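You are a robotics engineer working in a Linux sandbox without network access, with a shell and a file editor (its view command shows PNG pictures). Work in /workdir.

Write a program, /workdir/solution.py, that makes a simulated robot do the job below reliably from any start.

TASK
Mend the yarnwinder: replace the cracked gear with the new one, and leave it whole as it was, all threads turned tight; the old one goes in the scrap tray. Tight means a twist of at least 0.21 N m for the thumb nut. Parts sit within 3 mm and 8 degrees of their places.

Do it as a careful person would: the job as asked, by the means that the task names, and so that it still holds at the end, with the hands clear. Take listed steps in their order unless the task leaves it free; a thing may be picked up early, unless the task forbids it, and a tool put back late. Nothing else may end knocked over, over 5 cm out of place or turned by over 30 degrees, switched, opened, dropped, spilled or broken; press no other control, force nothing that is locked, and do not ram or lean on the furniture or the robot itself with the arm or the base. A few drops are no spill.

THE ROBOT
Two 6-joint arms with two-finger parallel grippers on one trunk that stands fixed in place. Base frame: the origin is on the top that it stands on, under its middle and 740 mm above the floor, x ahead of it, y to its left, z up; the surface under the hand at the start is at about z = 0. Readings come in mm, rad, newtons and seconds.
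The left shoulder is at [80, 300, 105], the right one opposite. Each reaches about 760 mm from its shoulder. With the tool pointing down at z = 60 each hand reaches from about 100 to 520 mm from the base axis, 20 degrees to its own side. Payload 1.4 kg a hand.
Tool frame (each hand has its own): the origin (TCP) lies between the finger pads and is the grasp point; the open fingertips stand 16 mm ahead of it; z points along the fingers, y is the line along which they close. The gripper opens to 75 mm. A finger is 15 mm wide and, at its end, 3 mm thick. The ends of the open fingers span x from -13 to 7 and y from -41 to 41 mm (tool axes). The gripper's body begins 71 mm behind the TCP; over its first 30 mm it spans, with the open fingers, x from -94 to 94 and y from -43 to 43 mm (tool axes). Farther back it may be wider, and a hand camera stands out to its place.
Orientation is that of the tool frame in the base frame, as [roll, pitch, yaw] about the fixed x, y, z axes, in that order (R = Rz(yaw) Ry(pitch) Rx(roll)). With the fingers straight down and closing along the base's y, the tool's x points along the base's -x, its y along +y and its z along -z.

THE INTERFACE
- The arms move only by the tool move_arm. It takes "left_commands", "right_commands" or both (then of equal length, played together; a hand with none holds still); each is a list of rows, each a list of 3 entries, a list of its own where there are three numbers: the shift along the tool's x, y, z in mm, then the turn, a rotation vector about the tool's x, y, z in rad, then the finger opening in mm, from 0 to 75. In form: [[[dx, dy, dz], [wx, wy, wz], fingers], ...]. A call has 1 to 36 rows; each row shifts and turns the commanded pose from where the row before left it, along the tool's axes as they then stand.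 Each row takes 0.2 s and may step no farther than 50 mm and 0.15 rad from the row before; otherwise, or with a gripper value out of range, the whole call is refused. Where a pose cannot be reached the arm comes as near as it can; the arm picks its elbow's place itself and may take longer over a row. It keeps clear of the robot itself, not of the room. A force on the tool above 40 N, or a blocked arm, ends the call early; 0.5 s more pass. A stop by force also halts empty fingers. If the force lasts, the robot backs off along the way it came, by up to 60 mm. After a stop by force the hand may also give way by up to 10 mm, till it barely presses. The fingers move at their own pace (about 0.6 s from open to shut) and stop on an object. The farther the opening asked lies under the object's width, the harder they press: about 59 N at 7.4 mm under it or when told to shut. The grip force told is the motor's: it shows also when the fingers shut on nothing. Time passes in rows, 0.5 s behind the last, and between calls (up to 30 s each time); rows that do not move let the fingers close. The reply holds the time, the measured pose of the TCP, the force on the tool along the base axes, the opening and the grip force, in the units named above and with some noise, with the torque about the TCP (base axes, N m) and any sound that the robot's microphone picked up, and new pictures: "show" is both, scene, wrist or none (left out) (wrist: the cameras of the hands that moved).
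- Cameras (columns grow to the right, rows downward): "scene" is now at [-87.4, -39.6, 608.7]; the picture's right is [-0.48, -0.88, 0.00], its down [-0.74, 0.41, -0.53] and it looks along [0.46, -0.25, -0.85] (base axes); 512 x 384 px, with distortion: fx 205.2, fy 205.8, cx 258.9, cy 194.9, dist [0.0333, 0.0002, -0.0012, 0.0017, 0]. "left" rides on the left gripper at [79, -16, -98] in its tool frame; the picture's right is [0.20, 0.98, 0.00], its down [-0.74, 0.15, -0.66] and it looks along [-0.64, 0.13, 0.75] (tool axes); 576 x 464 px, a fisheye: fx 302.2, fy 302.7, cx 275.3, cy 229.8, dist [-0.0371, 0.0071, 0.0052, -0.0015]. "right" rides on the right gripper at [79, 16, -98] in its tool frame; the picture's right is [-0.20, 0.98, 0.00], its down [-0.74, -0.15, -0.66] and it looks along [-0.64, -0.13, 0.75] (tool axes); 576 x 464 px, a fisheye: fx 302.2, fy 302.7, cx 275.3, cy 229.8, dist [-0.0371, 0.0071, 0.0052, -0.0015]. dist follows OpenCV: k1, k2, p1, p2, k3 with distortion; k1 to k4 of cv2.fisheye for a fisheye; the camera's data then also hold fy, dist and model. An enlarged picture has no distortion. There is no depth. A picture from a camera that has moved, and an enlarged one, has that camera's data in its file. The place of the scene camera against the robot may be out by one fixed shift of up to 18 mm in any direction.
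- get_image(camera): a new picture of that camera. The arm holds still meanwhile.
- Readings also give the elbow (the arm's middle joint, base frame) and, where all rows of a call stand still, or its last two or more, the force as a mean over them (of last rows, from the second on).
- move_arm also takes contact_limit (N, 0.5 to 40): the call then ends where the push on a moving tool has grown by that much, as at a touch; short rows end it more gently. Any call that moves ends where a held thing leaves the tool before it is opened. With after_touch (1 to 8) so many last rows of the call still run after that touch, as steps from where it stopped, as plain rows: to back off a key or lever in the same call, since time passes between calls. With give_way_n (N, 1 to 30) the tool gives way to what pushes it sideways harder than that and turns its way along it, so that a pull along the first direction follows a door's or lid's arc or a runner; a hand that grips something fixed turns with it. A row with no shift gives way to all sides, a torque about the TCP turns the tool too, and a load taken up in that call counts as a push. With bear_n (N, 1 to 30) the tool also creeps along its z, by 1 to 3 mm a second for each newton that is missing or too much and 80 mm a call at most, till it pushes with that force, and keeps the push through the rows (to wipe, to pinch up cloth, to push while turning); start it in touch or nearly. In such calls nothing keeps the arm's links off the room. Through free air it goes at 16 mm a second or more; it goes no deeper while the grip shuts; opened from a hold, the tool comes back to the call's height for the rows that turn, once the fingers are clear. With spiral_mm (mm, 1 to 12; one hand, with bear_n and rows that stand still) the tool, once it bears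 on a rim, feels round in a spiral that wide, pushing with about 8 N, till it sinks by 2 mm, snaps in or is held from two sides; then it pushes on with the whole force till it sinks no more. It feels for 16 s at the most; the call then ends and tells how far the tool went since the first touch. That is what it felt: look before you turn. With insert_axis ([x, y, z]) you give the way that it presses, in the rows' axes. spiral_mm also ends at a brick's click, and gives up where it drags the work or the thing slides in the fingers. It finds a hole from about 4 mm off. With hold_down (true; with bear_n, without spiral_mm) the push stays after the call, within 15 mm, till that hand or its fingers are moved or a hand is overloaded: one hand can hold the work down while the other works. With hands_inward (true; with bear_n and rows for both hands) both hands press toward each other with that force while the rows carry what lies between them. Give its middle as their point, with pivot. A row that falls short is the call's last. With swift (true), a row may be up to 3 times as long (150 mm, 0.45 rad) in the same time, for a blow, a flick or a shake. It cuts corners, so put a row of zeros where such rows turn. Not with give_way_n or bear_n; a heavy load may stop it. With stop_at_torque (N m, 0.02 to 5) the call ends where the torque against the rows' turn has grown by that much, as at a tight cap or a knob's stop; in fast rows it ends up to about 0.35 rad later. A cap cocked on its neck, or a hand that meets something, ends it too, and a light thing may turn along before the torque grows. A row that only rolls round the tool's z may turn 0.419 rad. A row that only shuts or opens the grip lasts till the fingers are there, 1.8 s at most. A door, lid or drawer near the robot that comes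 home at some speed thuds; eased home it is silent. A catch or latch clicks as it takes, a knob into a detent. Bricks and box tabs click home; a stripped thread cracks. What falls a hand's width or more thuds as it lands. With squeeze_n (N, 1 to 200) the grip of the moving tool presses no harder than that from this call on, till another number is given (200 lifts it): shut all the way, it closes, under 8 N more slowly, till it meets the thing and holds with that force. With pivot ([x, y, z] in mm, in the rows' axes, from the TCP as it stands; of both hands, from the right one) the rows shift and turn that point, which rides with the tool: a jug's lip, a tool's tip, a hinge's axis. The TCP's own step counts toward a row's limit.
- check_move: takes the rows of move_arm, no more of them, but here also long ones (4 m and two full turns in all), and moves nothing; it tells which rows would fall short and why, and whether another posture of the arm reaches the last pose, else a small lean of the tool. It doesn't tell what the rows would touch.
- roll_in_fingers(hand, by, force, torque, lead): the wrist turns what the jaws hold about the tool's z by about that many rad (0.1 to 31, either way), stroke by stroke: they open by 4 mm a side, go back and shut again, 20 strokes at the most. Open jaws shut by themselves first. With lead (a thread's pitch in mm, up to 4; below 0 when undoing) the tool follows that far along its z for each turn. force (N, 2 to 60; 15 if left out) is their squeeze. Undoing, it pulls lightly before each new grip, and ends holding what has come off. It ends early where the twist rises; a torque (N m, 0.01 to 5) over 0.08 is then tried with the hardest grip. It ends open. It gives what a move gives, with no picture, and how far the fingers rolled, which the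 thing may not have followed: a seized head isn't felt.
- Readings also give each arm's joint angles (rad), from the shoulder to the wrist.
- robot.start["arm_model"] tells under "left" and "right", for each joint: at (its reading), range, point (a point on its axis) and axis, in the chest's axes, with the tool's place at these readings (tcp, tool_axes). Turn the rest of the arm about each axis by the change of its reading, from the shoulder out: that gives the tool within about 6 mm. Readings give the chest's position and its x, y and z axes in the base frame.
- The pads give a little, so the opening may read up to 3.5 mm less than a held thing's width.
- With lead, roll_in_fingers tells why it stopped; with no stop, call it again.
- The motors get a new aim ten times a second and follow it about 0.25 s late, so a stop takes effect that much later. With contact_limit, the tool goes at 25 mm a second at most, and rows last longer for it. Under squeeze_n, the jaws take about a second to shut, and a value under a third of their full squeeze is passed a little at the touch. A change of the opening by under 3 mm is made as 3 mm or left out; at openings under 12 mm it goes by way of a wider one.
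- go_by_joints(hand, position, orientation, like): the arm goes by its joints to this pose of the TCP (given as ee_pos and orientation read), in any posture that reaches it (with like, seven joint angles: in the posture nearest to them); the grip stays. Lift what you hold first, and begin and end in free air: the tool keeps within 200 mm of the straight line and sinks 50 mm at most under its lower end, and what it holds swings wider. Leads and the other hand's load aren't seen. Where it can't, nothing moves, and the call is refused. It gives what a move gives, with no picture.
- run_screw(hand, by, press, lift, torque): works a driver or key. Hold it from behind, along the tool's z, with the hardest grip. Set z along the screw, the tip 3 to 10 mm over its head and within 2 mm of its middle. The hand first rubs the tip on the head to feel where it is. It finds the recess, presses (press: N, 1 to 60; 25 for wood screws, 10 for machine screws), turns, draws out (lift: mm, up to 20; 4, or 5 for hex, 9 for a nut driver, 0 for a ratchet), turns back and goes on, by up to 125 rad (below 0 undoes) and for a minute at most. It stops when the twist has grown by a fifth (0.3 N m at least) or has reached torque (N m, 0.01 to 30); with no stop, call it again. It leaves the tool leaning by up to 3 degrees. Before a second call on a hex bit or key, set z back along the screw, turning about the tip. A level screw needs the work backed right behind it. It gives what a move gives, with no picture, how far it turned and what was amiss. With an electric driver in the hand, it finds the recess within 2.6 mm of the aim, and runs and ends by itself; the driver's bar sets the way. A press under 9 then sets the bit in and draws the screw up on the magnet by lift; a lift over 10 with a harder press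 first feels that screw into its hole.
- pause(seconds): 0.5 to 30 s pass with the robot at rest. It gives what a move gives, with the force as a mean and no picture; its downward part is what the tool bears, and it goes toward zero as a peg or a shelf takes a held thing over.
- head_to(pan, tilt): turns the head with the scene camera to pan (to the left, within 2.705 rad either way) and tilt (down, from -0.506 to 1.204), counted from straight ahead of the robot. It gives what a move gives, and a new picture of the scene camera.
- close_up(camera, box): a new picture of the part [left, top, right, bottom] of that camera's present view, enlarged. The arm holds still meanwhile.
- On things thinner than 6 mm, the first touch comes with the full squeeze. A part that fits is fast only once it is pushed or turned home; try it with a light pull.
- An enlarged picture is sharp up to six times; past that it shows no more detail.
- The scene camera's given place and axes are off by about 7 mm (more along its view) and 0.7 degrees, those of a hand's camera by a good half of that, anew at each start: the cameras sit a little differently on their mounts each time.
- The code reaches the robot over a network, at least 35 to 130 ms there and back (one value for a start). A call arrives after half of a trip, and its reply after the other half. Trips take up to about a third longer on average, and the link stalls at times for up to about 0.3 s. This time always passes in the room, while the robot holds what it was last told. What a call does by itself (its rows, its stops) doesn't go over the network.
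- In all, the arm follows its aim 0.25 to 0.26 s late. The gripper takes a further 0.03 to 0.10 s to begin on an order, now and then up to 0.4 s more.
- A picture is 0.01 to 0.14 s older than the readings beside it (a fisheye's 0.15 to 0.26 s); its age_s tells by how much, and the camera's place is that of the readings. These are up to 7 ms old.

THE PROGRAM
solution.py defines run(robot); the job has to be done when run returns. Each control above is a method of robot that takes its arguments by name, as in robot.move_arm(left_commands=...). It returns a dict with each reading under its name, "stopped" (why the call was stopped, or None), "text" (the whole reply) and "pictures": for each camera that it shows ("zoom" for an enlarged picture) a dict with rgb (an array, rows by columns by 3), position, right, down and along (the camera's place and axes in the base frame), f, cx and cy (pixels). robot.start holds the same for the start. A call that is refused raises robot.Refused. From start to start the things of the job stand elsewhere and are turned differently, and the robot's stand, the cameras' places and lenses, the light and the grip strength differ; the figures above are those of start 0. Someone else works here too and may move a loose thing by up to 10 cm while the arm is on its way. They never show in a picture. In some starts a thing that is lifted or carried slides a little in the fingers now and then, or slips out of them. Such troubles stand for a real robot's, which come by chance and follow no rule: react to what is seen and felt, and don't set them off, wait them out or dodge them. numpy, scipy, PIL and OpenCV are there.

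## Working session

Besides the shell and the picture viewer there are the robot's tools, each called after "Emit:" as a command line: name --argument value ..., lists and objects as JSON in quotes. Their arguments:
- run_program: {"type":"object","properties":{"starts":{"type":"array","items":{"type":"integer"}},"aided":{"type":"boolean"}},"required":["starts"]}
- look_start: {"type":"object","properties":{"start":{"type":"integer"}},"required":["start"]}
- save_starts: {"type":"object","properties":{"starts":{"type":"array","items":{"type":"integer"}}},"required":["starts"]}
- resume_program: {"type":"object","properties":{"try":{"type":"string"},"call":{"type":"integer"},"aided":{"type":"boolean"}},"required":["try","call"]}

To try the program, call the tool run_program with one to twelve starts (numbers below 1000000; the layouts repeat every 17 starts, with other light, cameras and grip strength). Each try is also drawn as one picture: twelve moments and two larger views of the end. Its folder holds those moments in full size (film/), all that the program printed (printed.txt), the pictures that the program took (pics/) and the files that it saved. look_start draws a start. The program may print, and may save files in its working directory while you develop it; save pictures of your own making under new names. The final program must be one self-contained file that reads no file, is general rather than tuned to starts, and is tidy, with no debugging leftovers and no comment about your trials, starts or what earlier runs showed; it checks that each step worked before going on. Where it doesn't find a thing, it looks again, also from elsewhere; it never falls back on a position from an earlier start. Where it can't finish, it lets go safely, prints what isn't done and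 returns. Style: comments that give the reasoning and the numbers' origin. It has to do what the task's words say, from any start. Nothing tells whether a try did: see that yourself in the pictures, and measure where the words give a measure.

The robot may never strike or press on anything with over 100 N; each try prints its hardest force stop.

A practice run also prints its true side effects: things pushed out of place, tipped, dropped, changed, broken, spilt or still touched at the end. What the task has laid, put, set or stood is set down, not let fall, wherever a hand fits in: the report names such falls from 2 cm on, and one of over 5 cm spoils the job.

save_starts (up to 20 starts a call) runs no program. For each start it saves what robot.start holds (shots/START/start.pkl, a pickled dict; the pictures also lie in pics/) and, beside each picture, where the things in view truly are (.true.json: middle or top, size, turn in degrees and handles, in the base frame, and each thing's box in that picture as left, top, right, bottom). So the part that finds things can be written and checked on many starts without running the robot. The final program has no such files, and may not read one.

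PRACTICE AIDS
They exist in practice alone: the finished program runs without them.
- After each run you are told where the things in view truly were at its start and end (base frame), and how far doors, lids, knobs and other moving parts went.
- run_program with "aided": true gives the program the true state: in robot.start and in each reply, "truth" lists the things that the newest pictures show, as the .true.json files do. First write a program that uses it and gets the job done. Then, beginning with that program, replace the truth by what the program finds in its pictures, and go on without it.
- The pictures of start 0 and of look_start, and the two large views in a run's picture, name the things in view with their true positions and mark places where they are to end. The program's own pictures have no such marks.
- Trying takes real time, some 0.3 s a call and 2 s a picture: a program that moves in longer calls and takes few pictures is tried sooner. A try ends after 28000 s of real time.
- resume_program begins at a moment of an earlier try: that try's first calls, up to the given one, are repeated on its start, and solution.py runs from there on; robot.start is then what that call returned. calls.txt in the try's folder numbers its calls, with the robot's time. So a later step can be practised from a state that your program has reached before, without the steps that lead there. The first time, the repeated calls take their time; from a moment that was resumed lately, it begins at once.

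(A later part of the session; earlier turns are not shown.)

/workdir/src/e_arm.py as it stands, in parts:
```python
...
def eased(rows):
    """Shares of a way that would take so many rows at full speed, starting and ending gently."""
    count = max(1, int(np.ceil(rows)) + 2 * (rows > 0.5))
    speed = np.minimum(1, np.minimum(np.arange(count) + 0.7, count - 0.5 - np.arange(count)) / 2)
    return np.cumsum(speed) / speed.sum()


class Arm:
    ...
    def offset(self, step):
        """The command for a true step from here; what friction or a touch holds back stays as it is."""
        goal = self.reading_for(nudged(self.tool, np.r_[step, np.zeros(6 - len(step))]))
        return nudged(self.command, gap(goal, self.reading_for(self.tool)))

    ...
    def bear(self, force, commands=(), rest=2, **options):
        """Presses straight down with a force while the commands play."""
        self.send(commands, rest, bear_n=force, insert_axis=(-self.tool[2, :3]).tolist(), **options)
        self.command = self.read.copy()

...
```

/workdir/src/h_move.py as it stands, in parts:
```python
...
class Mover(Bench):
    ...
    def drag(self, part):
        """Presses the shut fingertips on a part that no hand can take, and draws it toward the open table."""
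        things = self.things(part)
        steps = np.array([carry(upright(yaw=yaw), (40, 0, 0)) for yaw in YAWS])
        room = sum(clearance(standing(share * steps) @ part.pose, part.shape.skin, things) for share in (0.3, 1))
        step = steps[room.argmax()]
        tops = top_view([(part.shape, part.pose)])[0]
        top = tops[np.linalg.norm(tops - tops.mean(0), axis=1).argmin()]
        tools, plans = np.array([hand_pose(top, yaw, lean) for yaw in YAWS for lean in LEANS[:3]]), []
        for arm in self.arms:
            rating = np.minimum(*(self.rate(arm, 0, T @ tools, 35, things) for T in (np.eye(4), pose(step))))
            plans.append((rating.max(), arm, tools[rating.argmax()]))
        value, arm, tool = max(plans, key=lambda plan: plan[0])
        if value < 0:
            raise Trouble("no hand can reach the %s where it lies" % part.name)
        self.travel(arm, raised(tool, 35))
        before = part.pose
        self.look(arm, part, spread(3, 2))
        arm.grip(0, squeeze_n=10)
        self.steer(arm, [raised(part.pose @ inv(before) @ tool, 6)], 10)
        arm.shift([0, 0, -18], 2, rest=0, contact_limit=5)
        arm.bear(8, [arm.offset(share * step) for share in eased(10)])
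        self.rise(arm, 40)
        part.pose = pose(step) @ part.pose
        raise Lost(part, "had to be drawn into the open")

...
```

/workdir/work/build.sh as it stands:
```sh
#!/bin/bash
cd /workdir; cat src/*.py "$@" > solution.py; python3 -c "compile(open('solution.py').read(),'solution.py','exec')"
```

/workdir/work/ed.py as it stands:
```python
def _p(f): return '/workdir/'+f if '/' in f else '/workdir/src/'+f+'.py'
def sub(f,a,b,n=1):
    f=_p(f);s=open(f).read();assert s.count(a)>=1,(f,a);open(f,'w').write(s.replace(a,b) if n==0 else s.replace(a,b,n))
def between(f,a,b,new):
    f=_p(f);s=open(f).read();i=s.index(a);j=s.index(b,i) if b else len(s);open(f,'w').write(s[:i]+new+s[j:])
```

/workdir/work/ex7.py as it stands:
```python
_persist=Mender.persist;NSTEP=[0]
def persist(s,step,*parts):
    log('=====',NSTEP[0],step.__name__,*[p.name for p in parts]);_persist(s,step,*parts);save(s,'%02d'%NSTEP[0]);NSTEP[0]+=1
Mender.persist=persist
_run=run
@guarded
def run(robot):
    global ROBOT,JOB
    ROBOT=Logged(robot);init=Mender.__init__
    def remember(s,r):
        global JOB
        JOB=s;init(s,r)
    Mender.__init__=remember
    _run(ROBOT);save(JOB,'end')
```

Emit:
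resume_program --try "019_start15" --call 244 --aided true

```text
start 15: the program ran to its end; ended at 835 s after 191 calls; force stops 0; side effects: none; picture: runs/025_start15/film.png
truly, at the start (base frame, mm): new gear middle [377.0, 291.0, 32.0], turned 156.0 degrees; double gear middle [320.0, -30.0, 38.0], turned -90.0 degrees; bridge bar middle [320.0, -30.0, 62.0], turned -90.0 degrees; crank middle [303.0, 22.0, 91.0], turned -90.0 degrees; yarn cone middle [320.0, -75.0, 112.0], turned -90.0 degrees; thumb nut middle [320.0, 95.0, 74.0], turned -90.0 degrees; thumb nut middle [320.0, -155.0, 74.0], turned -90.0 degrees; axle cap middle [320.0, 22.0, 93.0], turned -90.0 degrees; cracked gear middle [320.0, 22.0, 52.0], turned -90.0 degrees; scrap top [360.0, -400.0, 4.0], turned -90.0 degrees; scrap tray middle [360.0, -400.0, 14.0], turned -90.0 degrees; leaflet middle [527.0, -68.0, 133.0], turned -95.0 degrees
truly, at the end (base frame, mm): new gear middle [377.0, 291.0, 32.0], turned 156.0 degrees; double gear middle [140.0, 65.0, 18.0], turned -90.0 degrees; cone pinion middle [320.0, -75.0, 52.0], turned -78.0 degrees; bridge bar middle [221.0, -79.0, 6.0], turned -90.0 degrees; crank middle [137.0, -19.0, 22.0], turned -91.0 degrees; yarn cone middle [319.0, -248.0, 43.0], turned -131.0 degrees; thumb nut middle [318.0, 196.0, 8.0], turned -45.0 degrees; thumb nut middle [151.0, -81.0, 8.0], turned -15.0 degrees; axle cap middle [274.0, 159.0, 8.0], turned 112.0 degrees; cracked gear middle [320.0, 22.0, 52.0], turned -83.0 degrees; scrap top [360.0, -400.0, 4.0], turned -90.0 degrees; leaflet middle [527.0, -68.0, 133.0], turned -95.0 degrees; scrap tray middle [360.0, -400.0, 14.0], turned -90.0 degrees
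#275 axle cap recovered in 568 s est-true [-0.6  0.8 -0.7] yaw -91.8/-158 tilt 0.0/180
#275 cannot stage crank
#328 yarn cone recovered in 76 s est-true [ 0.3 -0.7 -0.9] yaw -119.5/-41 tilt 0.0/0
#370   setback the bridge bar had to be drawn into the open
#394   setback the bridge bar had to be drawn into the open
#418   setback the bridge bar had to be drawn into the open
#435 bridge bar recovered in 192 s est-true [ 0.9  0.4 -0.5] yaw 0.0/0 tilt 0.0/0
```

```bash
cd /workdir; cat runs/025_start15/log.txt | cut -c1-190 | grep -v "fit[0-9]" | head -150
```

```text
===== DROP axle cap [236.23 142.53] 62
   travel     #245 t521 r [ 197.  -465.8  157.7] yaw -50 lean 10 r-c [-1.4  0.5  1.   0.1 -0.2  0.1] F [-2.  3. -2.] Mz 0.05 w 75.0
   travel     #246 t528 l [239.6 150.8  58. ] yaw -119 lean 29 r-c [ 0.   1.  -0.4  0.2 -0.1  0.3] F [-2.  1. -0.] Mz 0.06 w 74.8
      #247 axle cap at [235.6 141.   -0.4] est-true [-1.  -0.7 -1.1] yaw 30.0/30 tilt 0.1/0
      #250 axle cap at [235.5 141.1  -0.5] est-true [-1.1 -0.6 -1.2] yaw 30.0/30 tilt 0.1/0
   reach_for  #251 t533 l [238.7 146.1  19.8] yaw -120 lean 30 r-c [-0.1 -0.3  0.5  0.1 -0.1 -0. ] F [-0. -0.  2.] Mz 0.04 w 39.8
   close_on   #252 t534 l [238.6 145.6  18.7] yaw -120 lean 30 r-c [-0.2 -0.8 -0.6 -0.1 -0.1 -0.4] F [0. 0. 1.] Mz -0.01 w 20.7
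      #255 axle cap at [236.9 141.7  40.9] est-true [0.3 0.1 0.2] yaw 30.0/30 tilt 1.0/0
   lift       #255 t537 l [239.7 147.   59.6] yaw -120 lean 30 r-c [ 1.3  0.4 -1.6 -0.1 -0.2 -0. ] F [ 0. -0. -3.] Mz 0.04 w 20.7
   travel     #256 t545 l [247.4 149.5  30. ] yaw 29 lean 33 r-c [-0.4  0.   0.6 -0.2 -0.  -0.4] F [-0.  0.  2.] Mz -0.03 w 20.7
   TRUTH [([274.0, 159.0, 8.0], 180)]
   TROUBLE    #259 t548 l [247.6 149.7  28.6] yaw 29 lean 33 r-c [-0.2  0.2 -0.8 -0.2 -0.  -0.1] F [ 0. -0.  0.] Mz -0.05 w 0.0
   LOST axle cap at [235. 143.  15.]
== checkpoint t259 call 259 t 548.5
   travel     #262 t557 l [168.7 183.9 163. ] yaw -41 lean 10 r-c [ 0.1 -1.2  0.5 -0.4  0.2  0.2] F [ 2. -1.  2.] Mz -0.01 w 74.5
      #269 spot axle cap by left: True [276.1 154.9   1.4] est-true [1.1 0.5 0.7] yaw -91.6/-158 tilt 4.1/180
   travel     #270 t563 l [194.5 143.9 152.1] yaw -0 lean 10 r-c [-0.8  0.4  0.1  0.   0.2 -0.2] F [-2.  2. -3.] Mz -0.03 w 74.5
      #272 axle cap at [275.6 155.7   1.3] est-true [0.6 1.1 0.6] yaw -92.0/-158 tilt 3.6/180
   travel     #273 t568 l [237.4 226.1 153.1] yaw -67 lean 10 r-c [ 1.1  0.4  0.6  0.2 -0.4  0.3] F [ 1. -2.  1.] Mz 0.06 w 74.5
      #275 axle cap at [274.  155.5   2.5] est-true [-0.7  1.   1.8] yaw -91.8/-158 tilt 2.2/180
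   FOUND axle cap [274.  155.5   0. ] est-true [-0.6  0.8 -0.7] yaw -91.8/-158 tilt 0.0/180
PRINT axle cap recovered in 568 s est-true [-0.6  0.8 -0.7] yaw -91.8/-158 tilt 0.0/180
===== DROP crank [154.04 -23.44] 55
PRINT cannot stage crank
===== DROP yarn cone [ 245.56 -164.25] 0
   travel     #276 t574 l [200.2 464.9 153.5] yaw 49 lean 9 r-c [-0.1 -1.  -0.7 -0.3 -0.  -0.3] F [-1. -3. -3.] Mz -0.1 w 74.5
   travel     #277 t578 r [ 317.3 -254.6  108.5] yaw 9 lean 9 r-c [-0.3 -1.1  0.  -0.1  0.2 -0.3] F [-4. -1. -2.] Mz -0.03 w 75.0
      #278 yarn cone at [ 319.5 -251.5    0.4] est-true [ 0.4 -0.3 -0.5] yaw -29.7/-31 tilt 0.6/0
      #281 yarn cone at [ 320.4 -251.4   -0.2] est-true [ 1.3 -0.1 -1. ] yaw -29.7/-31 tilt 0.6/0
   reach_for  #284 t585 r [ 319.9 -251.7   41.2] yaw 11 lean 9 r-c [ 2.1 -0.2  0.4 -0.3 -0.2  0.4] F [ 5.  0. -0.] Mz 0.05 w 51.8
   close_on   #285 t587 r [ 318.1 -251.4   40.7] yaw 11 lean 9 r-c [ 0.3  0.1 -0.1 -0.1  0.   0.5] F [ 2. -0.  0.] Mz 0.01 w 37.0
      #288 yarn cone at [ 322.6 -251.2   39.8] est-true [ 1.1 -0.1 -1. ] yaw -29.1/-31 tilt 0.2/0
   lift       #288 t590 r [ 319.4 -251.7   80.6] yaw 10 lean 10 r-c [ 1.5  0.3 -1.6  0.  -0.4  0.3] F [ 0. -1. -3.] Mz 0.02 w 37.0
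   travel     #289 t593 r [ 243.5 -166.3   78.5] yaw 39 lean 10 r-c [ 0.3 -0.1 -0.1 -0.1 -0.1 -0.2] F [3. 2. 0.] Mz -0.04 w 37.0
   TRUTH [([212.0, -166.0, 54.0], 0)]
   TROUBLE    #292 t598 r [ 243.1 -166.4   78.2] yaw 39 lean 10 r-c [-0.1 -0.2 -0.4 -0.1 -0.1  0.1] F [ 0.  0. -0.] Mz -0.03 w 0.0
   LOST yarn cone at [ 246. -165.   37.]
== checkpoint t292 call 292 t 598.0
   travel     #295 t605 r [ 185.2 -196.3  160.6] yaw 37 lean 10 r-c [ 0.3  0.4  0.3  0.2 -0.   0.3] F [ 1. -0.  1.] Mz 0.02 w 75.0
      #298 spot yarn cone by right: True [ 212.6 -169.9   11.5] est-true [-0.1  0.2 -0.3] yaw -91.7/-7 tilt 0.3/0
   travel     #299 t610 r [ 202.4 -189.9  146.1] yaw 74 lean 0 r-c [ 0.1 -0.3  0.1 -0.  -0.2 -0.1] F [-1. -1. -2.] Mz -0.05 w 75.0
      #301 yarn cone at [ 212.4 -170.2   11.2] est-true [-0.3  0.  -0.7] yaw -87.9/-7 tilt 0.2/0
   travel     #302 t615 r [ 191.  -168.1  145.2] yaw 7 lean 0 r-c [ 0.2 -0.2 -0.2 -0.1  0.   0.2] F [2. 2. 1.] Mz 0.02 w 75.0
      #304 yarn cone at [ 212.5 -169.8   11.7] est-true [-0.1  0.4 -0.1] yaw -86.9/-7 tilt 0.1/0
   FOUND yarn cone [ 212.5 -169.8   11.7] est-true [-0.1  0.4 -0.1] yaw -86.9/-7 tilt 0.1/0
   travel     #305 t618 r [ 214.  -166.8  119.3] yaw 42 lean 10 r-c [-0.4  0.2 -0.2  0.1  0.1 -0.2] F [-2. -2. -1.] Mz -0.08 w 75.0
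      #306 yarn cone at [ 212.2 -170.4   12.3] est-true [-0.4 -0.2  0.5] yaw -86.9/-7 tilt 0.1/0
      #309 yarn cone at [ 212.4 -170.2   11.9] est-true [0. 0. 0.] yaw -86.9/-7 tilt 0.3/0
   reach_for  #310 t623 r [ 214.8 -168.    53.5] yaw 43 lean 10 r-c [-0.2 -0.1  0.3 -0.   0.1 -0.1] F [-0.  1.  2.] Mz -0.03 w 52.6
   close_on   #311 t625 r [ 214.1 -168.5   52.4] yaw 43 lean 10 r-c [-0.9 -0.5 -0.8 -0.1  0.   0.2] F [0. 1. 0.] Mz -0.04 w 37.0
      #314 yarn cone at [ 214.6 -168.5   51.5] est-true [-0.4 -0.8  0.6] yaw -86.0/-7 tilt 0.9/1
   lift       #314 t628 r [ 215.7 -167.5   92.2] yaw 43 lean 10 r-c [ 0.9  0.7 -2.9  0.4 -0.6  0.2] F [ 0.  0. -3.] Mz -0.02 w 37.0
   travel     #315 t632 r [ 323.9 -253.    80. ] yaw 10 lean 10 r-c [ 0.7 -0.6 -0.3 -0.  -0.3  0.5] F [-5. -1. -2.] Mz 0.05 w 37.0
      #323 yarn cone at [ 322.9 -252.4   39.5] est-true [-0.5  0.1 -0.3] yaw -118.6/-39 tilt 1.1/1
   touch      #325 t639 r [ 321.7 -251.3   41. ] yaw 9 lean 11 r-c [0. 0. 0. 0. 0. 0.] F [-3. -1. -1.] Mz 0.07 w 37.0
         above seat -70.0 est-true [-0.   0.3 -0.8] yaw -119.5/-41 tilt 0.5/0
      #328 yarn cone at [ 319.8 -253.     0.4] est-true [ 0.4 -0.5 -0.5] yaw -119.5/-41 tilt 0.4/0
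PRINT yarn cone recovered in 76 s est-true [ 0.3 -0.7 -0.9] yaw -119.5/-41 tilt 0.0/0
===== DROP bridge bar [258.57 -44.25] 0
   travel     #329 t649 r [ 195.3 -465.1  155.3] yaw -50 lean 9 r-c [-2.   0.9  0.1  0.1  0.2 -0.2] F [-1.  2. -1.] Mz 0.0 w 75.0
   travel     #330 t657 l [221.6 -83.4  59. ] yaw -90 lean 10 r-c [ 0.1 -0.   0.3 -0.1 -0.2  0.2] F [-1.  2. -0.] Mz 0.05 w 74.5
      #331 bridge bar at [221.8 -84.9  -0.9] est-true [ 0.2 -0.6 -1.4] yaw -0.8/-1 tilt 0.1/0
      #334 bridge bar at [221.5 -86.9  -0.5] est-true [-0.1 -2.6 -1. ] yaw -0.7/-1 tilt 0.1/0
   reach_for  #337 t663 l [221.3 -84.4  17.2] yaw -91 lean 10 r-c [-0.8  1.7 -0.7  0.2  0.3  0.2] F [-3.  6.  0.] Mz 0.03 w 57.4
   close_on   #338 t665 l [222.4 -85.5  17.1] yaw -91 lean 10 r-c [ 0.4  0.6 -0.8  0.1  0.1 -0.3] F [-2.  4.  1.] Mz 0.09 w 41.7
      #341 bridge bar at [223.1 -88.9  37. ] est-true [ 0.5 -1.7 -0.5] yaw -0.7/-1 tilt 0.2/0
   lift       #341 t668 l [223.1 -87.5  54.6] yaw -91 lean 10 r-c [ 1.9 -1.3 -4.5  0.1  0.3 -0.3] F [-0.  0. -3.] Mz 0.06 w 41.7
   travel     #342 t670 l [259.3 -42.5  57.4] yaw -91 lean 10 r-c [ 0.3  0.1 -1.2  0.2  0.2 -0.1] F [ 3. -5.  0.] Mz 0.05 w 41.7
   TRUTH [([243.0, -37.0, 6.0], 0)]
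   TROUBLE    #345 t676 l [259.3 -42.7  57. ] yaw -91 lean 9 r-c [ 0.3 -0.1 -1.6  0.4  0.1 -0. ] F [-0.  1. -0.] Mz 0.0 w 0.0
   LOST bridge bar at [259. -44.  39.]
== checkpoint t345 call 345 t 676.0
   travel     #348 t687 l [201.8 465.7 154.9] yaw 49 lean 9 r-c [ 0.5 -0.6 -0.1 -0.1  0.3 -0.4] F [-2. -3. -2.] Mz -0.03 w 12.0
   travel     #349 t692 r [211.2 -95.  160.7] yaw 51 lean 10 r-c [ 0.8 -1.   0.3 -0.2 -0.1 -0.3] F [-2. -3. -3.] Mz -0.03 w 75.0
      #356 spot bridge bar by right: True [243.3 -40.8  -0.4] est-true [-0.4  0.4 -0.9] yaw -0.4/-1 tilt 1.1/0
   travel     #357 t697 r [ 234.2 -108.7  145.4] yaw 89 lean 10 r-c [ 0.6  0.4  0.1 -0.1 -0.1 -0.2] F [0. 2. 2.] Mz -0.04 w 75.0
      #359 bridge bar at [245.1 -46.3   7.6] est-true [ 1.3 -4.9  7.1] yaw -0.8/-1 tilt 2.2/0
   travel     #360 t702 r [184.7 -80.7 152. ] yaw 41 lean 10 r-c [-0.3  0.8 -0.4  0.2  0.1  0.5] F [-0. -1. -2.] Mz 0.04 w 75.0
      #362 bridge bar at [243.5 -41.1  -0.4] est-true [-0.2  0.1 -0.9] yaw -0.6/-1 tilt 1.3/0
   FOUND bridge bar [243.5 -41.1   0. ] est-true [-0.1  0.1 -0.5] yaw -0.6/-1 tilt 0.0/0
   travel     #363 t707 r [ 196.5 -465.9  155.3] yaw -50 lean 10 r-c [-1.6  0.5  0.1  0.1  0.1  0.1] F [-1.  2. -2.] Mz -0.01 w 75.0
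   travel     #364 t713 l [254.5 -36.3  61.3] yaw -79 lean 10 r-c [ 2.5  0.1  0.1 -0.  -0.2  0.3] F [-3.  5. -2.] Mz 0.02 w 12.0
      #365 bridge bar NOT at [243.5 -41.1   0. ] est-true [-0.1  0.1 -0.5] yaw -0.6/-1 tilt 0.0/0
   touch      #368 t719 l [249.7 -33.8  28. ] yaw -80 lean 10 r-c [0. 0. 0. 0. 0. 0.] F [-2.  5. -1.] Mz 0.01 w 0.0
   bear       #369 t723 l [232.1 -54.   26. ] yaw -81 lean 8 r-c [0. 0. 0. 0. 0. 0.] F [1. 8. 9.] Mz -0.04 w 0.0
PRINT   setback the bridge bar had to be drawn into the open
   TROUBLE    #370 t725 l [226.5 -63.4  58.6] yaw -80 lean 10 r-c [-2.2 -3.7 -3.  -1.1  0.9  0.2] F [ 2. -4. -1.] Mz 0.0 w 0.0
   LOST bridge bar at [218. -72.   0.]
== checkpoint t370 call 370 t 725.0
   travel     #373 t736 l [194.8 466.1 148.4] yaw 50 lean 8 r-c [-2.3 -0.5 -2.7 -0.4  0.5 -0.1] F [-2. -2. -2.] Mz -0.03 w 12.0
   travel     #374 t741 r [ 168.6 -125.7  160.2] yaw 55 lean 10 r-c [-0.9 -1.1  0.1 -0.2  0.  -0.1] F [-2. -2. -3.] Mz -0.05 w 75.0
      #381 spot bridge bar by right: True [232.4 -50.9  -0.2] est-true [-0.2  0.4 -0.7] yaw 0.2/0 tilt 0.5/0
   travel     #382 t746 r [ 221.4 -120.8  146.2] yaw 89 lean 10 r-c [-0.4 -0.4  0.4  0.  -0.1 -0.1] F [-1.  0.  1.] Mz -0.03 w 75.0
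      #384 bridge bar at [232.6 -51.4   0.1] est-true [-0.  -0.2 -0.4] yaw 0.2/0 tilt 0.8/0
   travel     #385 t750 r [174.1 -87.8 145. ] yaw 42 lean 10 r-c [ 0.   0.6 -0.2  0.1  0.1  0.3] F [ 1.  0. -1.] Mz 0.04 w 75.0
      #387 bridge bar at [232.2 -51.2  -0.1] est-true [-0.4  0.  -0.6] yaw 0.1/0 tilt 0.5/0
   FOUND bridge bar [232.2 -51.2   0. ] est-true [-0.4  0.  -0.5] yaw 0.1/0 tilt 0.0/0
   travel     #388 t753 r [236.8 -53.9  62. ] yaw 50 lean 10 r-c [ 0.1 -0.6  0.3 -0.2  0.  -0.2] F [-3. -3. -1.] Mz -0.03 w 75.0
      #389 bridge bar at [232.2 -50.9   0.4] est-true [-0.4  0.4 -0.1] yaw 0.2/0 tilt 0.1/0
   touch      #392 t763 r [236.3 -51.   28.6] yaw 50 lean 10 r-c [0. 0. 0. 0. 0. 0.] F [-3. -4.  0.] Mz -0.03 w 0.0
   bear       #393 t767 r [233.2 -66.3  28.1] yaw 50 lean 16 r-c [0. 0. 0. 0. 0. 0.] F [ 2.  6. 10.] Mz -0.07 w 0.0
PRINT   setback the bridge bar had to be drawn into the open
   TROUBLE    #394 t769 r [223.4 -82.3  62.2] yaw 50 lean 10 r-c [-4.1 -6.4 -2.4 -1.9  1.1  0.2] F [-0.  0. -3.] Mz -0.03 w 0.0
   LOST bridge bar at [219. -88.   0.]
== checkpoint t394 call 394 t 769.2
   travel     #397 t776 r [ 168.8 -138.4  160.7] yaw 54 lean 9 r-c [-0.3 -0.2  0.3 -0.3  0.1  0.2] F [2. 1. 1.] Mz 0.03 w 74.8
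      #404 spot bridge bar by right: True [229.2 -58.5   0. ] est-true [-0.4  0.7 -0.5] yaw 0.1/0 tilt 0.4/0
   travel     #405 t782 r [ 218.2 -131.7  145.8] yaw 89 lean 9 r-c [-0.3 -1.8  0.1 -0.5  0.  -0.2] F [-2. -2. -2.] Mz -0.01 w 74.8
      #407 bridge bar at [229.6 -59.   -0.1] est-true [-0.1  0.3 -0.6] yaw 0.1/0 tilt 1.0/0
   travel     #408 t786 r [170.4 -96.2 145.7] yaw 41 lean 10 r-c [-0.1  0.1  0.1 -0.   0.1  0.4] F [-0. -3. -2.] Mz 0.02 w 74.8
      #410 bridge bar at [229.2 -58.8  -0.2] est-true [-0.4  0.5 -0.7] yaw -0.0/0 tilt 0.5/0
   FOUND bridge bar [229.2 -58.8   0. ] est-true [-0.4  0.5 -0.5] yaw -0.0/0 tilt 0.0/0
   travel     #411 t791 r [ 197.4 -466.1  154.7] yaw -50 lean 10 r-c [-1.2  0.4 -0.1  0.  -0.  -0. ] F [-2.  2. -3.] Mz 0.01 w 74.8
   travel     #412 t798 l [233.1 -58.4  60.8] yaw -69 lean 10 r-c [-0.4 -0.2 -0.1 -0.1 -0.   0.2] F [-2.  5. -1.] Mz 0.04 w 12.0
      #413 bridge bar at [229.8 -59.9  -1.2] est-true [ 0.2 -0.7 -1.7] yaw 0.2/0 tilt 0.6/0
   touch      #416 t804 l [232.7 -57.7  28. ] yaw -70 lean 10 r-c [0. 0. 0. 0. 0. 0.] F [-2.  5. -0.] Mz 0.01 w 0.0
   bear       #417 t807 l [222.3 -80.6  24.8] yaw -71 lean 8 r-c [0. 0. 0. 0. 0. 0.] F [-0.  9.  9.] Mz -0.06 w 0.0
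PRINT   setback the bridge bar had to be drawn into the open
   TROUBLE    #418 t810 l [221.  -94.3  55.6] yaw -70 lean 10 r-c [-0.5 -5.4 -3.6 -1.2  0.4  0.2] F [ 1. -0. -2.] Mz -0.01 w 0.0
   LOST bridge bar at [216. -97.  -1.]
== checkpoint t418 call 418 t 809.6
   travel     #421 t820 l [194.6 464.8 148.2] yaw 50 lean 9 r-c [-2.3 -1.  -2.8 -0.2  0.3  0.1] F [-2. -2. -2.] Mz 0.04 w 12.0
   travel     #422 t824 r [ 165.  -147.7  159. ] yaw 52 lean 9 r-c [-0.6 -0.6 -0.4 -0.2  0.1 -0.2] F [-1. -2. -2.] Mz -0.02 w 74.8
      #429 spot bridge bar by right: True [221.9 -83.1  -0.1] est-true [ 0.3  0.1 -0.6] yaw 0.1/0 tilt 0.3/0
   travel     #430 t830 r [ 210.  -152.5  145.4] yaw 87 lean 10 r-c [ 0.2 -0.4  0.  -0.2 -0.1 -0.1] F [-2. -2. -2.] Mz -0.03 w 74.8
      #432 bridge bar at [222.3 -83.1   0. ] est-true [ 0.7  0.1 -0.5] yaw 0.2/0 tilt 1.0/0
   travel     #433 t835 r [153.7 -93.  146.8] yaw 20 lean 10 r-c [-0.   1.3  0.6  0.4  0.   0.3] F [-0. -2. -2.] Mz 0.07 w 74.8
      #435 bridge bar at [222.4 -82.9  -0.5] est-true [ 0.8  0.4 -1. ] yaw 0.0/0 tilt 0.3/0
   FOUND bridge bar [222.4 -82.9   0. ] est-true [ 0.9  0.4 -0.5] yaw 0.0/0 tilt 0.0/0
PRINT bridge bar recovered in 192 s est-true [ 0.9  0.4 -0.5] yaw 0.0/0 tilt 0.0/0
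```

```bash
cd /workdir; python3 - <<'E'
import sys;sys.path.insert(0,'work')
from ed import *
sub('h_move',"""        arm.bear(8, [arm.offset(share * step) for share in eased(10)])
""","""        # The soft arm lags by about 2 mm for each newton of drag, so the press is kept light.
        arm.bear(4, [arm.offset(share * step) for share in eased(10)], rest=4)
""")
E
work/build.sh work/dev.py work/ex7.py
```

```text
(no output)
```

Emit:
run_program --starts '[24,34,37,39,42,43,44,45,46,48,49,53]' --aided true

```text
start 24: the program ran to its end; ended at 417 s after 280 calls; force stops 0; side effects: none; picture: runs/026_start24/film.png
truly, at the start (base frame, mm): new gear middle [165.0, 120.0, 32.0], turned -33.0 degrees; double gear middle [220.0, -130.0, 38.0], turned -90.0 degrees; bridge bar middle [220.0, -130.0, 62.0], turned -90.0 degrees; crank middle [203.0, -78.0, 91.0], turned -90.0 degrees; yarn cone middle [220.0, -175.0, 112.0], turned -90.0 degrees; thumb nut middle [220.0, -5.0, 74.0], turned -90.0 degrees; thumb nut middle [220.0, -255.0, 74.0], turned -90.0 degrees; axle cap middle [220.0, -78.0, 93.0], turned -90.0 degrees; cracked gear middle [220.0, -78.0, 52.0], turned -90.0 degrees; scrap top [260.0, -500.0, 4.0], turned -90.0 degrees; scrap tray middle [260.0, -500.0, 14.0], turned -90.0 degrees; leaflet middle [451.0, -28.0, 133.0], turned -101.0 degrees
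truly, at the end (base frame, mm): new gear middle [165.0, 120.0, 32.0], turned -33.0 degrees; double gear middle [220.0, -130.0, 38.0], turned -90.0 degrees; cone pinion middle [220.0, -175.0, 52.0], turned -90.0 degrees; bridge bar middle [220.0, -130.0, 62.0], turned -90.0 degrees; crank middle [207.0, -350.0, 22.0], turned -91.0 degrees; yarn cone middle [96.0, -110.0, 43.0], turned -61.0 degrees; thumb nut middle [97.0, 164.0, 8.0], turned -101.0 degrees; thumb nut middle [220.0, -255.0, 74.0], turned -90.0 degrees; axle cap middle [132.0, 46.0, 8.0], turned -30.0 degrees; cracked gear middle [220.0, -78.0, 52.0], turned -89.0 degrees; scrap top [260.0, -500.0, 4.0], turned -90.0 degrees; scrap tray middle [260.0, -500.0, 14.0], turned -90.0 degrees
#220 Setback: the right arm did not get there: out of reach.
#228 Setback: the right arm did not get there: out of reach.
#236 Setback: the right arm did not get there: out of reach.
#244 Setback: the right arm did not get there: out of reach.
#252 Setback: the right arm did not get there: out of reach.
#260 Setback: the right arm did not get there: out of reach.
#268 Setback: the right arm did not get there: out of reach.
#268 Giving up, as a step has failed seven times. Not done: take off the left nut; take off the right nut; take off the bridge bar; take off the double gear; scrap the cracked gear; put on the new gear; put on the double gear; put on the bridge bar; put on the right nut; put on the left nut; put on the crank; put on the axle cap; put on the yarn cone; turn the crank to where it pointed.

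start 34: the program ran to its end; ended at 1416 s after 861 calls; force stops 0; side effects: cw worn was dropped, not set down; picture: runs/026_start34/film.png
truly, at the start (base frame, mm): new gear middle [169.0, 28.0, 32.0], turned -160.0 degrees; double gear middle [270.0, -130.0, 38.0], turned -90.0 degrees; bridge bar middle [270.0, -130.0, 62.0], turned -90.0 degrees; crank middle [253.0, -78.0, 91.0], turned -90.0 degrees; yarn cone middle [270.0, -175.0, 112.0], turned -90.0 degrees; thumb nut middle [270.0, -5.0, 74.0], turned -90.0 degrees; thumb nut middle [270.0, -255.0, 74.0], turned -90.0 degrees; axle cap middle [270.0, -78.0, 93.0], turned -90.0 degrees; cracked gear middle [270.0, -78.0, 52.0], turned -90.0 degrees; scrap top [310.0, -500.0, 4.0], turned -90.0 degrees; scrap tray middle [310.0, -500.0, 14.0], turned -90.0 degrees; leaflet middle [471.0, -117.0, 133.0], turned -99.0 degrees
truly, at the end (base frame, mm): new gear middle [169.0, 28.0, 32.0], turned -160.0 degrees; double gear middle [180.0, -433.0, 18.0], turned -150.0 degrees; cone pinion middle [270.0, -176.0, 52.0], turned -90.0 degrees; bridge bar middle [166.0, 132.0, 6.0], turned 180.0 degrees; crank middle [117.0, -55.0, 22.0], turned -67.0 degrees; yarn cone middle [145.0, -136.0, 43.0], turned -1.0 degrees; thumb nut middle [227.0, 73.0, 8.0], turned -46.0 degrees; thumb nut middle [195.0, -504.0, 8.0], turned -136.0 degrees; axle cap middle [263.0, -371.0, 8.0], turned -150.0 degrees; cracked gear middle [206.0, -248.0, 28.0], turned 27.0 degrees; scrap top [310.0, -500.0, 4.0], turned -90.0 degrees; scrap tray middle [310.0, -500.0, 14.0], turned -90.0 degrees
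#84 moved
#84 Setback: something has been moved.
#284 Setback: the cracked gear slipped out of the fingers.
#378 Setback: the cracked gear is nowhere to be seen.
#473 Setback: the cracked gear is nowhere to be seen.
#570 Setback: the cracked gear is nowhere to be seen.
#666 Setback: the cracked gear is nowhere to be seen.
#763 Setback: the cracked gear is nowhere to be seen.
#859 Setback: the cracked gear is nowhere to be seen.
#859 Giving up, as a step has failed seven times. Not done: scrap the cracked gear; put on the new gear; put on the double gear; put on the bridge bar; put on the right nut; put on the left nut; put on the crank; put on the axle cap; put on the yarn cone; turn the crank to where it pointed.

start 37: the program ran to its end; ended at 1092 s after 651 calls; force stops 0; side effects: none; picture: runs/026_start37/film.png
truly, at the start (base frame, mm): new gear middle [360.0, 94.0, 32.0], turned -80.0 degrees; double gear middle [320.0, -179.0, 38.0], turned -80.0 degrees; bridge bar middle [320.0, -180.0, 62.0], turned -90.0 degrees; crank middle [303.0, -128.0, 91.0], turned -91.0 degrees; yarn cone middle [320.0, -225.0, 112.0], turned -115.0 degrees; thumb nut middle [320.0, -55.0, 74.0], turned -90.0 degrees; thumb nut middle [320.0, -305.0, 74.0], turned -90.0 degrees; axle cap middle [320.0, -128.0, 93.0], turned -90.0 degrees; cracked gear middle [320.0, -128.0, 52.0], turned -92.0 degrees; scrap top [360.0, -550.0, 4.0], turned -90.0 degrees; scrap tray middle [360.0, -550.0, 14.0], turned -90.0 degrees; leaflet middle [599.0, -55.0, 133.0], turned -99.0 degrees
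truly, at the end (base frame, mm): new gear middle [320.0, -128.0, 52.0], turned -94.0 degrees; double gear middle [320.0, -180.0, 38.0], turned -109.0 degrees; bridge bar middle [320.0, -180.0, 61.0], turned -90.0 degrees; crank middle [303.0, -127.0, 91.0], turned -91.0 degrees; yarn cone middle [320.0, -226.0, 112.0], turned -87.0 degrees; thumb nut middle [320.0, -55.0, 74.0], turned -111.0 degrees; thumb nut middle [320.0, -305.0, 74.0], turned -87.0 degrees; axle cap middle [320.0, -128.0, 93.0], turned -90.0 degrees; cracked gear middle [365.0, -554.0, 36.0], turned -166.0 degrees; scrap tray middle [360.0, -550.0, 14.0], turned -90.0 degrees
#648 The yarnwinder is mended.

start 39: the program ran to its end; ended at 1238 s after 699 calls; force stops 0; side effects: none; picture: runs/026_start39/film.png
truly, at the start (base frame, mm): new gear middle [411.0, 258.0, 32.0], turned 11.0 degrees; double gear middle [320.0, 20.0, 38.0], turned -90.0 degrees; bridge bar middle [320.0, 20.0, 62.0], turned -90.0 degrees; crank middle [303.0, 72.0, 91.0], turned -90.0 degrees; yarn cone middle [320.0, -25.0, 112.0], turned -90.0 degrees; thumb nut middle [320.0, 145.0, 74.0], turned -90.0 degrees; thumb nut middle [320.0, -105.0, 74.0], turned -90.0 degrees; axle cap middle [320.0, 72.0, 93.0], turned -90.0 degrees; cracked gear middle [320.0, 72.0, 52.0], turned -90.0 degrees; scrap top [360.0, -350.0, 4.0], turned -90.0 degrees; scrap tray middle [360.0, -350.0, 14.0], turned -90.0 degrees; leaflet middle [570.0, -36.0, 133.0], turned -100.0 degrees
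truly, at the end (base frame, mm): new gear middle [320.0, 72.0, 52.0], turned -26.0 degrees; double gear middle [320.0, 21.0, 38.0], turned 12.0 degrees; cone pinion middle [320.0, -25.0, 52.0], turned -152.0 degrees; bridge bar middle [319.0, 21.0, 61.0], turned -90.0 degrees; crank middle [303.0, 71.0, 91.0], turned -87.0 degrees; yarn cone middle [320.0, -25.0, 112.0], turned -91.0 degrees; thumb nut middle [320.0, 145.0, 74.0], turned -39.0 degrees; thumb nut middle [320.0, -105.0, 74.0], turned -126.0 degrees; axle cap middle [320.0, 72.0, 93.0], turned 60.0 degrees; cracked gear middle [360.0, -349.0, 36.0], turned -149.0 degrees; scrap top [360.0, -350.0, 4.0], turned -90.0 degrees; scrap tray middle [360.0, -350.0, 14.0], turned -90.0 degrees
#210 Setback: the right arm was stopped at a nut: stopped in row 9 (right hand): the held thing left the tool; the commanded pose is now the measured one.
#590 Setback: the crank does not sit on its seat.
#697 The yarnwinder is mended.

start 42: the program ran to its end; ended at 1138 s after 639 calls; force stops 0; side effects: none; picture: runs/026_start42/film.png
truly, at the start (base frame, mm): new gear middle [325.0, 143.0, 32.0], turned -140.0 degrees; double gear middle [320.0, -130.0, 38.0], turned -90.0 degrees; bridge bar middle [320.0, -130.0, 62.0], turned -90.0 degrees; crank middle [303.0, -78.0, 91.0], turned -90.0 degrees; yarn cone middle [320.0, -175.0, 112.0], turned -90.0 degrees; thumb nut middle [320.0, -5.0, 74.0], turned -90.0 degrees; thumb nut middle [320.0, -255.0, 74.0], turned -90.0 degrees; axle cap middle [320.0, -78.0, 93.0], turned -90.0 degrees; cracked gear middle [320.0, -78.0, 52.0], turned -90.0 degrees; scrap top [360.0, -500.0, 4.0], turned -90.0 degrees; scrap tray middle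 [360.0, -500.0, 14.0], turned -90.0 degrees; leaflet middle [604.0, -22.0, 133.0], turned -99.0 degrees
truly, at the end (base frame, mm): new gear middle [320.0, -78.0, 52.0], turned -154.0 degrees; double gear middle [321.0, -130.0, 38.0], turned 1.0 degrees; bridge bar middle [320.0, -130.0, 61.0], turned -90.0 degrees; crank middle [303.0, -77.0, 91.0], turned -93.0 degrees; yarn cone middle [320.0, -175.0, 112.0], turned -90.0 degrees; thumb nut middle [320.0, -5.0, 74.0], turned -36.0 degrees; thumb nut middle [320.0, -255.0, 74.0], turned -57.0 degrees; axle cap middle [320.0, -78.0, 93.0], turned -90.0 degrees; cracked gear middle [362.0, -504.0, 36.0], turned -179.0 degrees; scrap top [360.0, -500.0, 4.0], turned -90.0 degrees; scrap tray middle [360.0, -500.0, 14.0], turned -90.0 degrees
#285 Setback: the new gear slipped out of the fingers.
#637 The yarnwinder is mended.

start 43: the program ran to its end; ended at 1232 s after 715 calls; force stops 0; side effects: none; picture: runs/026_start43/film.png
truly, at the start (base frame, mm): new gear middle [193.0, 217.0, 32.0], turned 48.0 degrees; double gear middle [320.0, -80.0, 38.0], turned -90.0 degrees; bridge bar middle [320.0, -80.0, 62.0], turned -90.0 degrees; crank middle [303.0, -28.0, 91.0], turned -90.0 degrees; yarn cone middle [320.0, -125.0, 112.0], turned -90.0 degrees; thumb nut middle [320.0, 45.0, 74.0], turned -90.0 degrees; thumb nut middle [320.0, -205.0, 74.0], turned -90.0 degrees; axle cap middle [320.0, -28.0, 93.0], turned -90.0 degrees; cracked gear middle [320.0, -28.0, 52.0], turned -90.0 degrees; scrap top [360.0, -450.0, 4.0], turned -90.0 degrees; scrap tray middle [360.0, -450.0, 14.0], turned -90.0 degrees; leaflet middle [587.0, -1.0, 133.0], turned -94.0 degrees
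truly, at the end (base frame, mm): new gear middle [320.0, -28.0, 52.0], turned -32.0 degrees; double gear middle [320.0, -80.0, 38.0], turned -45.0 degrees; cone pinion middle [320.0, -125.0, 52.0], turned 174.0 degrees; bridge bar middle [320.0, -80.0, 61.0], turned -90.0 degrees; crank middle [303.0, -27.0, 91.0], turned -91.0 degrees; yarn cone middle [320.0, -125.0, 112.0], turned -123.0 degrees; thumb nut middle [320.0, 45.0, 74.0], turned -29.0 degrees; thumb nut middle [320.0, -205.0, 74.0], turned -56.0 degrees; axle cap middle [320.0, -28.0, 93.0], turned -90.0 degrees; cracked gear middle [366.0, -450.0, 36.0], turned -150.0 degrees; scrap top [360.0, -450.0, 4.0], turned -90.0 degrees; scrap tray middle [360.0, -450.0, 14.0], turned -90.0 degrees
#264 Setback: the scrap tray is not where it was.
#713 The yarnwinder is mended.

start 44: the program ran to its end; ended at 1296 s after 715 calls; force stops 0; side effects: none; picture: runs/026_start44/film.png
truly, at the start (base frame, mm): new gear middle [91.0, -135.0, 32.0], turned -50.0 degrees; double gear middle [220.0, -130.0, 38.0], turned -90.0 degrees; bridge bar middle [220.0, -130.0, 62.0], turned -90.0 degrees; crank middle [203.0, -78.0, 91.0], turned -90.0 degrees; yarn cone middle [220.0, -175.0, 112.0], turned -90.0 degrees; thumb nut middle [220.0, -5.0, 74.0], turned -90.0 degrees; thumb nut middle [220.0, -255.0, 74.0], turned -90.0 degrees; axle cap middle [220.0, -78.0, 93.0], turned -90.0 degrees; cracked gear middle [220.0, -78.0, 52.0], turned -90.0 degrees; scrap top [260.0, -500.0, 4.0], turned -90.0 degrees; leaflet middle [411.0, -104.0, 133.0], turned -88.0 degrees; scrap tray middle [260.0, -500.0, 14.0], turned -90.0 degrees
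truly, at the end (base frame, mm): new gear middle [220.0, -78.0, 52.0], turned -32.0 degrees; double gear middle [220.0, -130.0, 38.0], turned -117.0 degrees; bridge bar middle [219.0, -131.0, 61.0], turned -90.0 degrees; crank middle [203.0, -78.0, 91.0], turned -91.0 degrees; yarn cone middle [220.0, -176.0, 112.0], turned -92.0 degrees; thumb nut middle [220.0, -5.0, 74.0], turned -59.0 degrees; thumb nut middle [220.0, -255.0, 74.0], turned 114.0 degrees; axle cap middle [220.0, -78.0, 93.0], turned -120.0 degrees; cracked gear middle [262.0, -497.0, 36.0], turned 179.0 degrees; scrap top [260.0, -500.0, 4.0], turned -90.0 degrees; scrap tray middle [260.0, -500.0, 14.0], turned -90.0 degrees; leaflet middle [411.0, -104.0, 133.0], turned -88.0 degrees
#712 The yarnwinder is mended.

start 45: the program ran to its end; ended at 1323 s after 734 calls; force stops 0; side effects: none; picture: runs/026_start45/film.png
truly, at the start (base frame, mm): new gear middle [238.0, 146.0, 32.0], turned -118.0 degrees; double gear middle [220.0, -80.0, 38.0], turned -90.0 degrees; bridge bar middle [220.0, -80.0, 62.0], turned -90.0 degrees; crank middle [203.0, -28.0, 91.0], turned -90.0 degrees; yarn cone middle [220.0, -125.0, 112.0], turned -90.0 degrees; thumb nut middle [220.0, 45.0, 74.0], turned -90.0 degrees; thumb nut middle [220.0, -205.0, 74.0], turned -90.0 degrees; axle cap middle [220.0, -28.0, 93.0], turned -90.0 degrees; cracked gear middle [220.0, -28.0, 52.0], turned -90.0 degrees; scrap top [260.0, -450.0, 4.0], turned -90.0 degrees; scrap tray middle [260.0, -450.0, 14.0], turned -90.0 degrees; leaflet middle [495.0, -39.0, 133.0], turned -102.0 degrees
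truly, at the end (base frame, mm): new gear middle [220.0, -28.0, 52.0], turned -92.0 degrees; double gear middle [220.0, -79.0, 38.0], turned -79.0 degrees; bridge bar middle [220.0, -81.0, 61.0], turned -90.0 degrees; crank middle [203.0, -27.0, 91.0], turned -92.0 degrees; yarn cone middle [219.0, -126.0, 112.0], turned -121.0 degrees; thumb nut middle [220.0, 45.0, 74.0], turned -56.0 degrees; thumb nut middle [220.0, -205.0, 75.0], turned 12.0 degrees; axle cap middle [220.0, -28.0, 93.0], turned -90.0 degrees; cracked gear middle [265.0, -453.0, 36.0], turned 179.0 degrees; scrap top [260.0, -450.0, 4.0], turned -90.0 degrees; scrap tray middle [260.0, -450.0, 14.0], turned -90.0 degrees
#281 Setback: there is no clear way for the right hand.
#312 Setback: the right arm did not get there: out of reach.
#732 The yarnwinder is mended.

start 46: the program ran to its end; ended at 1155 s after 672 calls; force stops 0; side effects: none; picture: runs/026_start46/film.png
truly, at the start (base frame, mm): new gear middle [282.0, -3.0, 32.0], turned 10.0 degrees; double gear middle [320.0, -230.0, 38.0], turned -90.0 degrees; bridge bar middle [320.0, -230.0, 62.0], turned -90.0 degrees; crank middle [303.0, -178.0, 91.0], turned -90.0 degrees; yarn cone middle [320.0, -275.0, 112.0], turned -90.0 degrees; thumb nut middle [320.0, -105.0, 74.0], turned -90.0 degrees; thumb nut middle [320.0, -355.0, 74.0], turned -90.0 degrees; axle cap middle [320.0, -178.0, 93.0], turned -90.0 degrees; cracked gear middle [320.0, -178.0, 52.0], turned -90.0 degrees; scrap top [360.0, -600.0, 4.0], turned -90.0 degrees; leaflet middle [565.0, -285.0, 133.0], turned -91.0 degrees; scrap tray middle [360.0, -600.0, 14.0], turned -90.0 degrees
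truly, at the end (base frame, mm): new gear middle [320.0, -178.0, 52.0], turned -26.0 degrees; double gear middle [320.0, -230.0, 38.0], turned -25.0 degrees; cone pinion middle [320.0, -275.0, 52.0], turned -153.0 degrees; bridge bar middle [320.0, -230.0, 61.0], turned -90.0 degrees; crank middle [303.0, -179.0, 91.0], turned -89.0 degrees; yarn cone middle [320.0, -275.0, 112.0], turned -93.0 degrees; thumb nut middle [320.0, -105.0, 74.0], turned -80.0 degrees; thumb nut middle [320.0, -355.0, 74.0], turned -74.0 degrees; axle cap middle [320.0, -178.0, 93.0], turned -90.0 degrees; cracked gear middle [359.0, -602.0, 36.0], turned -150.0 degrees; scrap top [360.0, -600.0, 4.0], turned -90.0 degrees; scrap tray middle [360.0, -600.0, 14.0], turned -90.0 degrees; leaflet middle [565.0, -285.0, 133.0], turned -91.0 degrees
#312 Setback: the double gear is not where it was.
#669 The yarnwinder is mended.

start 48: the program ran to its end; ended at 1187 s after 667 calls; force stops 0; side effects: none; picture: runs/026_start48/film.png
truly, at the start (base frame, mm): new gear middle [234.0, 170.0, 32.0], turned 84.0 degrees; double gear middle [270.0, -130.0, 38.0], turned -90.0 degrees; bridge bar middle [270.0, -130.0, 62.0], turned -90.0 degrees; crank middle [253.0, -78.0, 91.0], turned -90.0 degrees; yarn cone middle [270.0, -175.0, 112.0], turned -90.0 degrees; thumb nut middle [270.0, -5.0, 74.0], turned -90.0 degrees; thumb nut middle [270.0, -255.0, 74.0], turned -90.0 degrees; axle cap middle [270.0, -78.0, 93.0], turned -90.0 degrees; cracked gear middle [270.0, -78.0, 52.0], turned -90.0 degrees; scrap top [310.0, -500.0, 4.0], turned -90.0 degrees; leaflet middle [485.0, -81.0, 133.0], turned -86.0 degrees; scrap tray middle [310.0, -500.0, 14.0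], turned -90.0 degrees
truly, at the end (base frame, mm): new gear middle [270.0, -78.0, 52.0], turned 84.0 degrees; double gear middle [270.0, -130.0, 38.0], turned -105.0 degrees; bridge bar middle [269.0, -130.0, 61.0], turned -90.0 degrees; crank middle [253.0, -78.0, 91.0], turned -91.0 degrees; yarn cone middle [270.0, -175.0, 112.0], turned 0.0 degrees; thumb nut middle [270.0, -5.0, 74.0], turned -57.0 degrees; thumb nut middle [270.0, -255.0, 74.0], turned -91.0 degrees; axle cap middle [270.0, -78.0, 93.0], turned -120.0 degrees; cracked gear middle [310.0, -506.0, 36.0], turned 179.0 degrees; scrap top [310.0, -500.0, 4.0], turned -90.0 degrees; scrap tray middle [310.0, -500.0, 14.0], turned -90.0 degrees
#600 Setback: the yarn cone is not where it was.
#664 The yarnwinder is mended.

start 49: the program ran to its end; ended at 1214 s after 637 calls; force stops 0; side effects: none; picture: runs/026_start49/film.png
truly, at the start (base frame, mm): new gear middle [377.0, 291.0, 32.0], turned 156.0 degrees; double gear middle [320.0, -30.0, 38.0], turned -90.0 degrees; bridge bar middle [320.0, -30.0, 62.0], turned -90.0 degrees; crank middle [303.0, 22.0, 91.0], turned -90.0 degrees; yarn cone middle [320.0, -75.0, 112.0], turned -90.0 degrees; thumb nut middle [320.0, 95.0, 74.0], turned -90.0 degrees; thumb nut middle [320.0, -155.0, 74.0], turned -90.0 degrees; axle cap middle [320.0, 22.0, 93.0], turned -90.0 degrees; cracked gear middle [320.0, 22.0, 52.0], turned -90.0 degrees; scrap top [360.0, -400.0, 4.0], turned -90.0 degrees; scrap tray middle [360.0, -400.0, 14.0], turned -90.0 degrees; leaflet middle [527.0, -68.0, 133.0], turned -95.0 degrees
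truly, at the end (base frame, mm): new gear middle [320.0, 22.0, 52.0], turned 92.0 degrees; double gear middle [320.0, -30.0, 38.0], turned -26.0 degrees; cone pinion middle [320.0, -76.0, 52.0], turned 146.0 degrees; bridge bar middle [320.0, -30.0, 61.0], turned -90.0 degrees; crank middle [303.0, 22.0, 91.0], turned -90.0 degrees; yarn cone middle [320.0, -76.0, 112.0], turned -93.0 degrees; thumb nut middle [320.0, 95.0, 74.0], turned -57.0 degrees; thumb nut middle [320.0, -155.0, 75.0], turned -47.0 degrees; axle cap middle [320.0, 22.0, 93.0], turned -30.0 degrees; cracked gear middle [360.0, -402.0, 36.0], turned -149.0 degrees; scrap top [360.0, -400.0, 4.0], turned -90.0 degrees; scrap tray middle [360.0, -400.0, 14.0], turned -90.0 degrees
#634 The yarnwinder is mended.

start 53: the program ran to its end; ended at 1109 s after 629 calls; force stops 0; side effects: none; picture: runs/026_start53/film.png
truly, at the start (base frame, mm): new gear middle [224.0, 122.0, 32.0], turned -76.0 degrees; double gear middle [320.0, -80.0, 38.0], turned -90.0 degrees; bridge bar middle [320.0, -80.0, 62.0], turned -90.0 degrees; crank middle [303.0, -28.0, 91.0], turned -90.0 degrees; yarn cone middle [320.0, -125.0, 112.0], turned -90.0 degrees; thumb nut middle [320.0, 45.0, 74.0], turned -90.0 degrees; thumb nut middle [320.0, -205.0, 74.0], turned -90.0 degrees; axle cap middle [320.0, -28.0, 93.0], turned -90.0 degrees; cracked gear middle [320.0, -28.0, 52.0], turned -90.0 degrees; scrap top [360.0, -450.0, 4.0], turned -90.0 degrees; scrap tray middle [360.0, -450.0, 14.0], turned -90.0 degrees; leaflet middle [561.0, -11.0, 133.0], turned -80.0 degrees
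truly, at the end (base frame, mm): new gear middle [320.0, -28.0, 52.0], turned -95.0 degrees; double gear middle [320.0, -80.0, 38.0], turned -73.0 degrees; cone pinion middle [320.0, -126.0, 52.0], turned -59.0 degrees; bridge bar middle [320.0, -80.0, 61.0], turned -90.0 degrees; crank middle [303.0, -27.0, 91.0], turned -92.0 degrees; yarn cone middle [319.0, -125.0, 112.0], turned -120.0 degrees; thumb nut middle [320.0, 45.0, 74.0], turned -44.0 degrees; thumb nut middle [320.0, -205.0, 75.0], turned -54.0 degrees; axle cap middle [320.0, -28.0, 93.0], turned -120.0 degrees; cracked gear middle [364.0, -455.0, 36.0], turned -179.0 degrees; scrap top [360.0, -450.0, 4.0], turned -90.0 degrees; scrap tray middle [360.0, -450.0, 14.0], turned -90.0 degrees
#626 The yarnwinder is mended.
```

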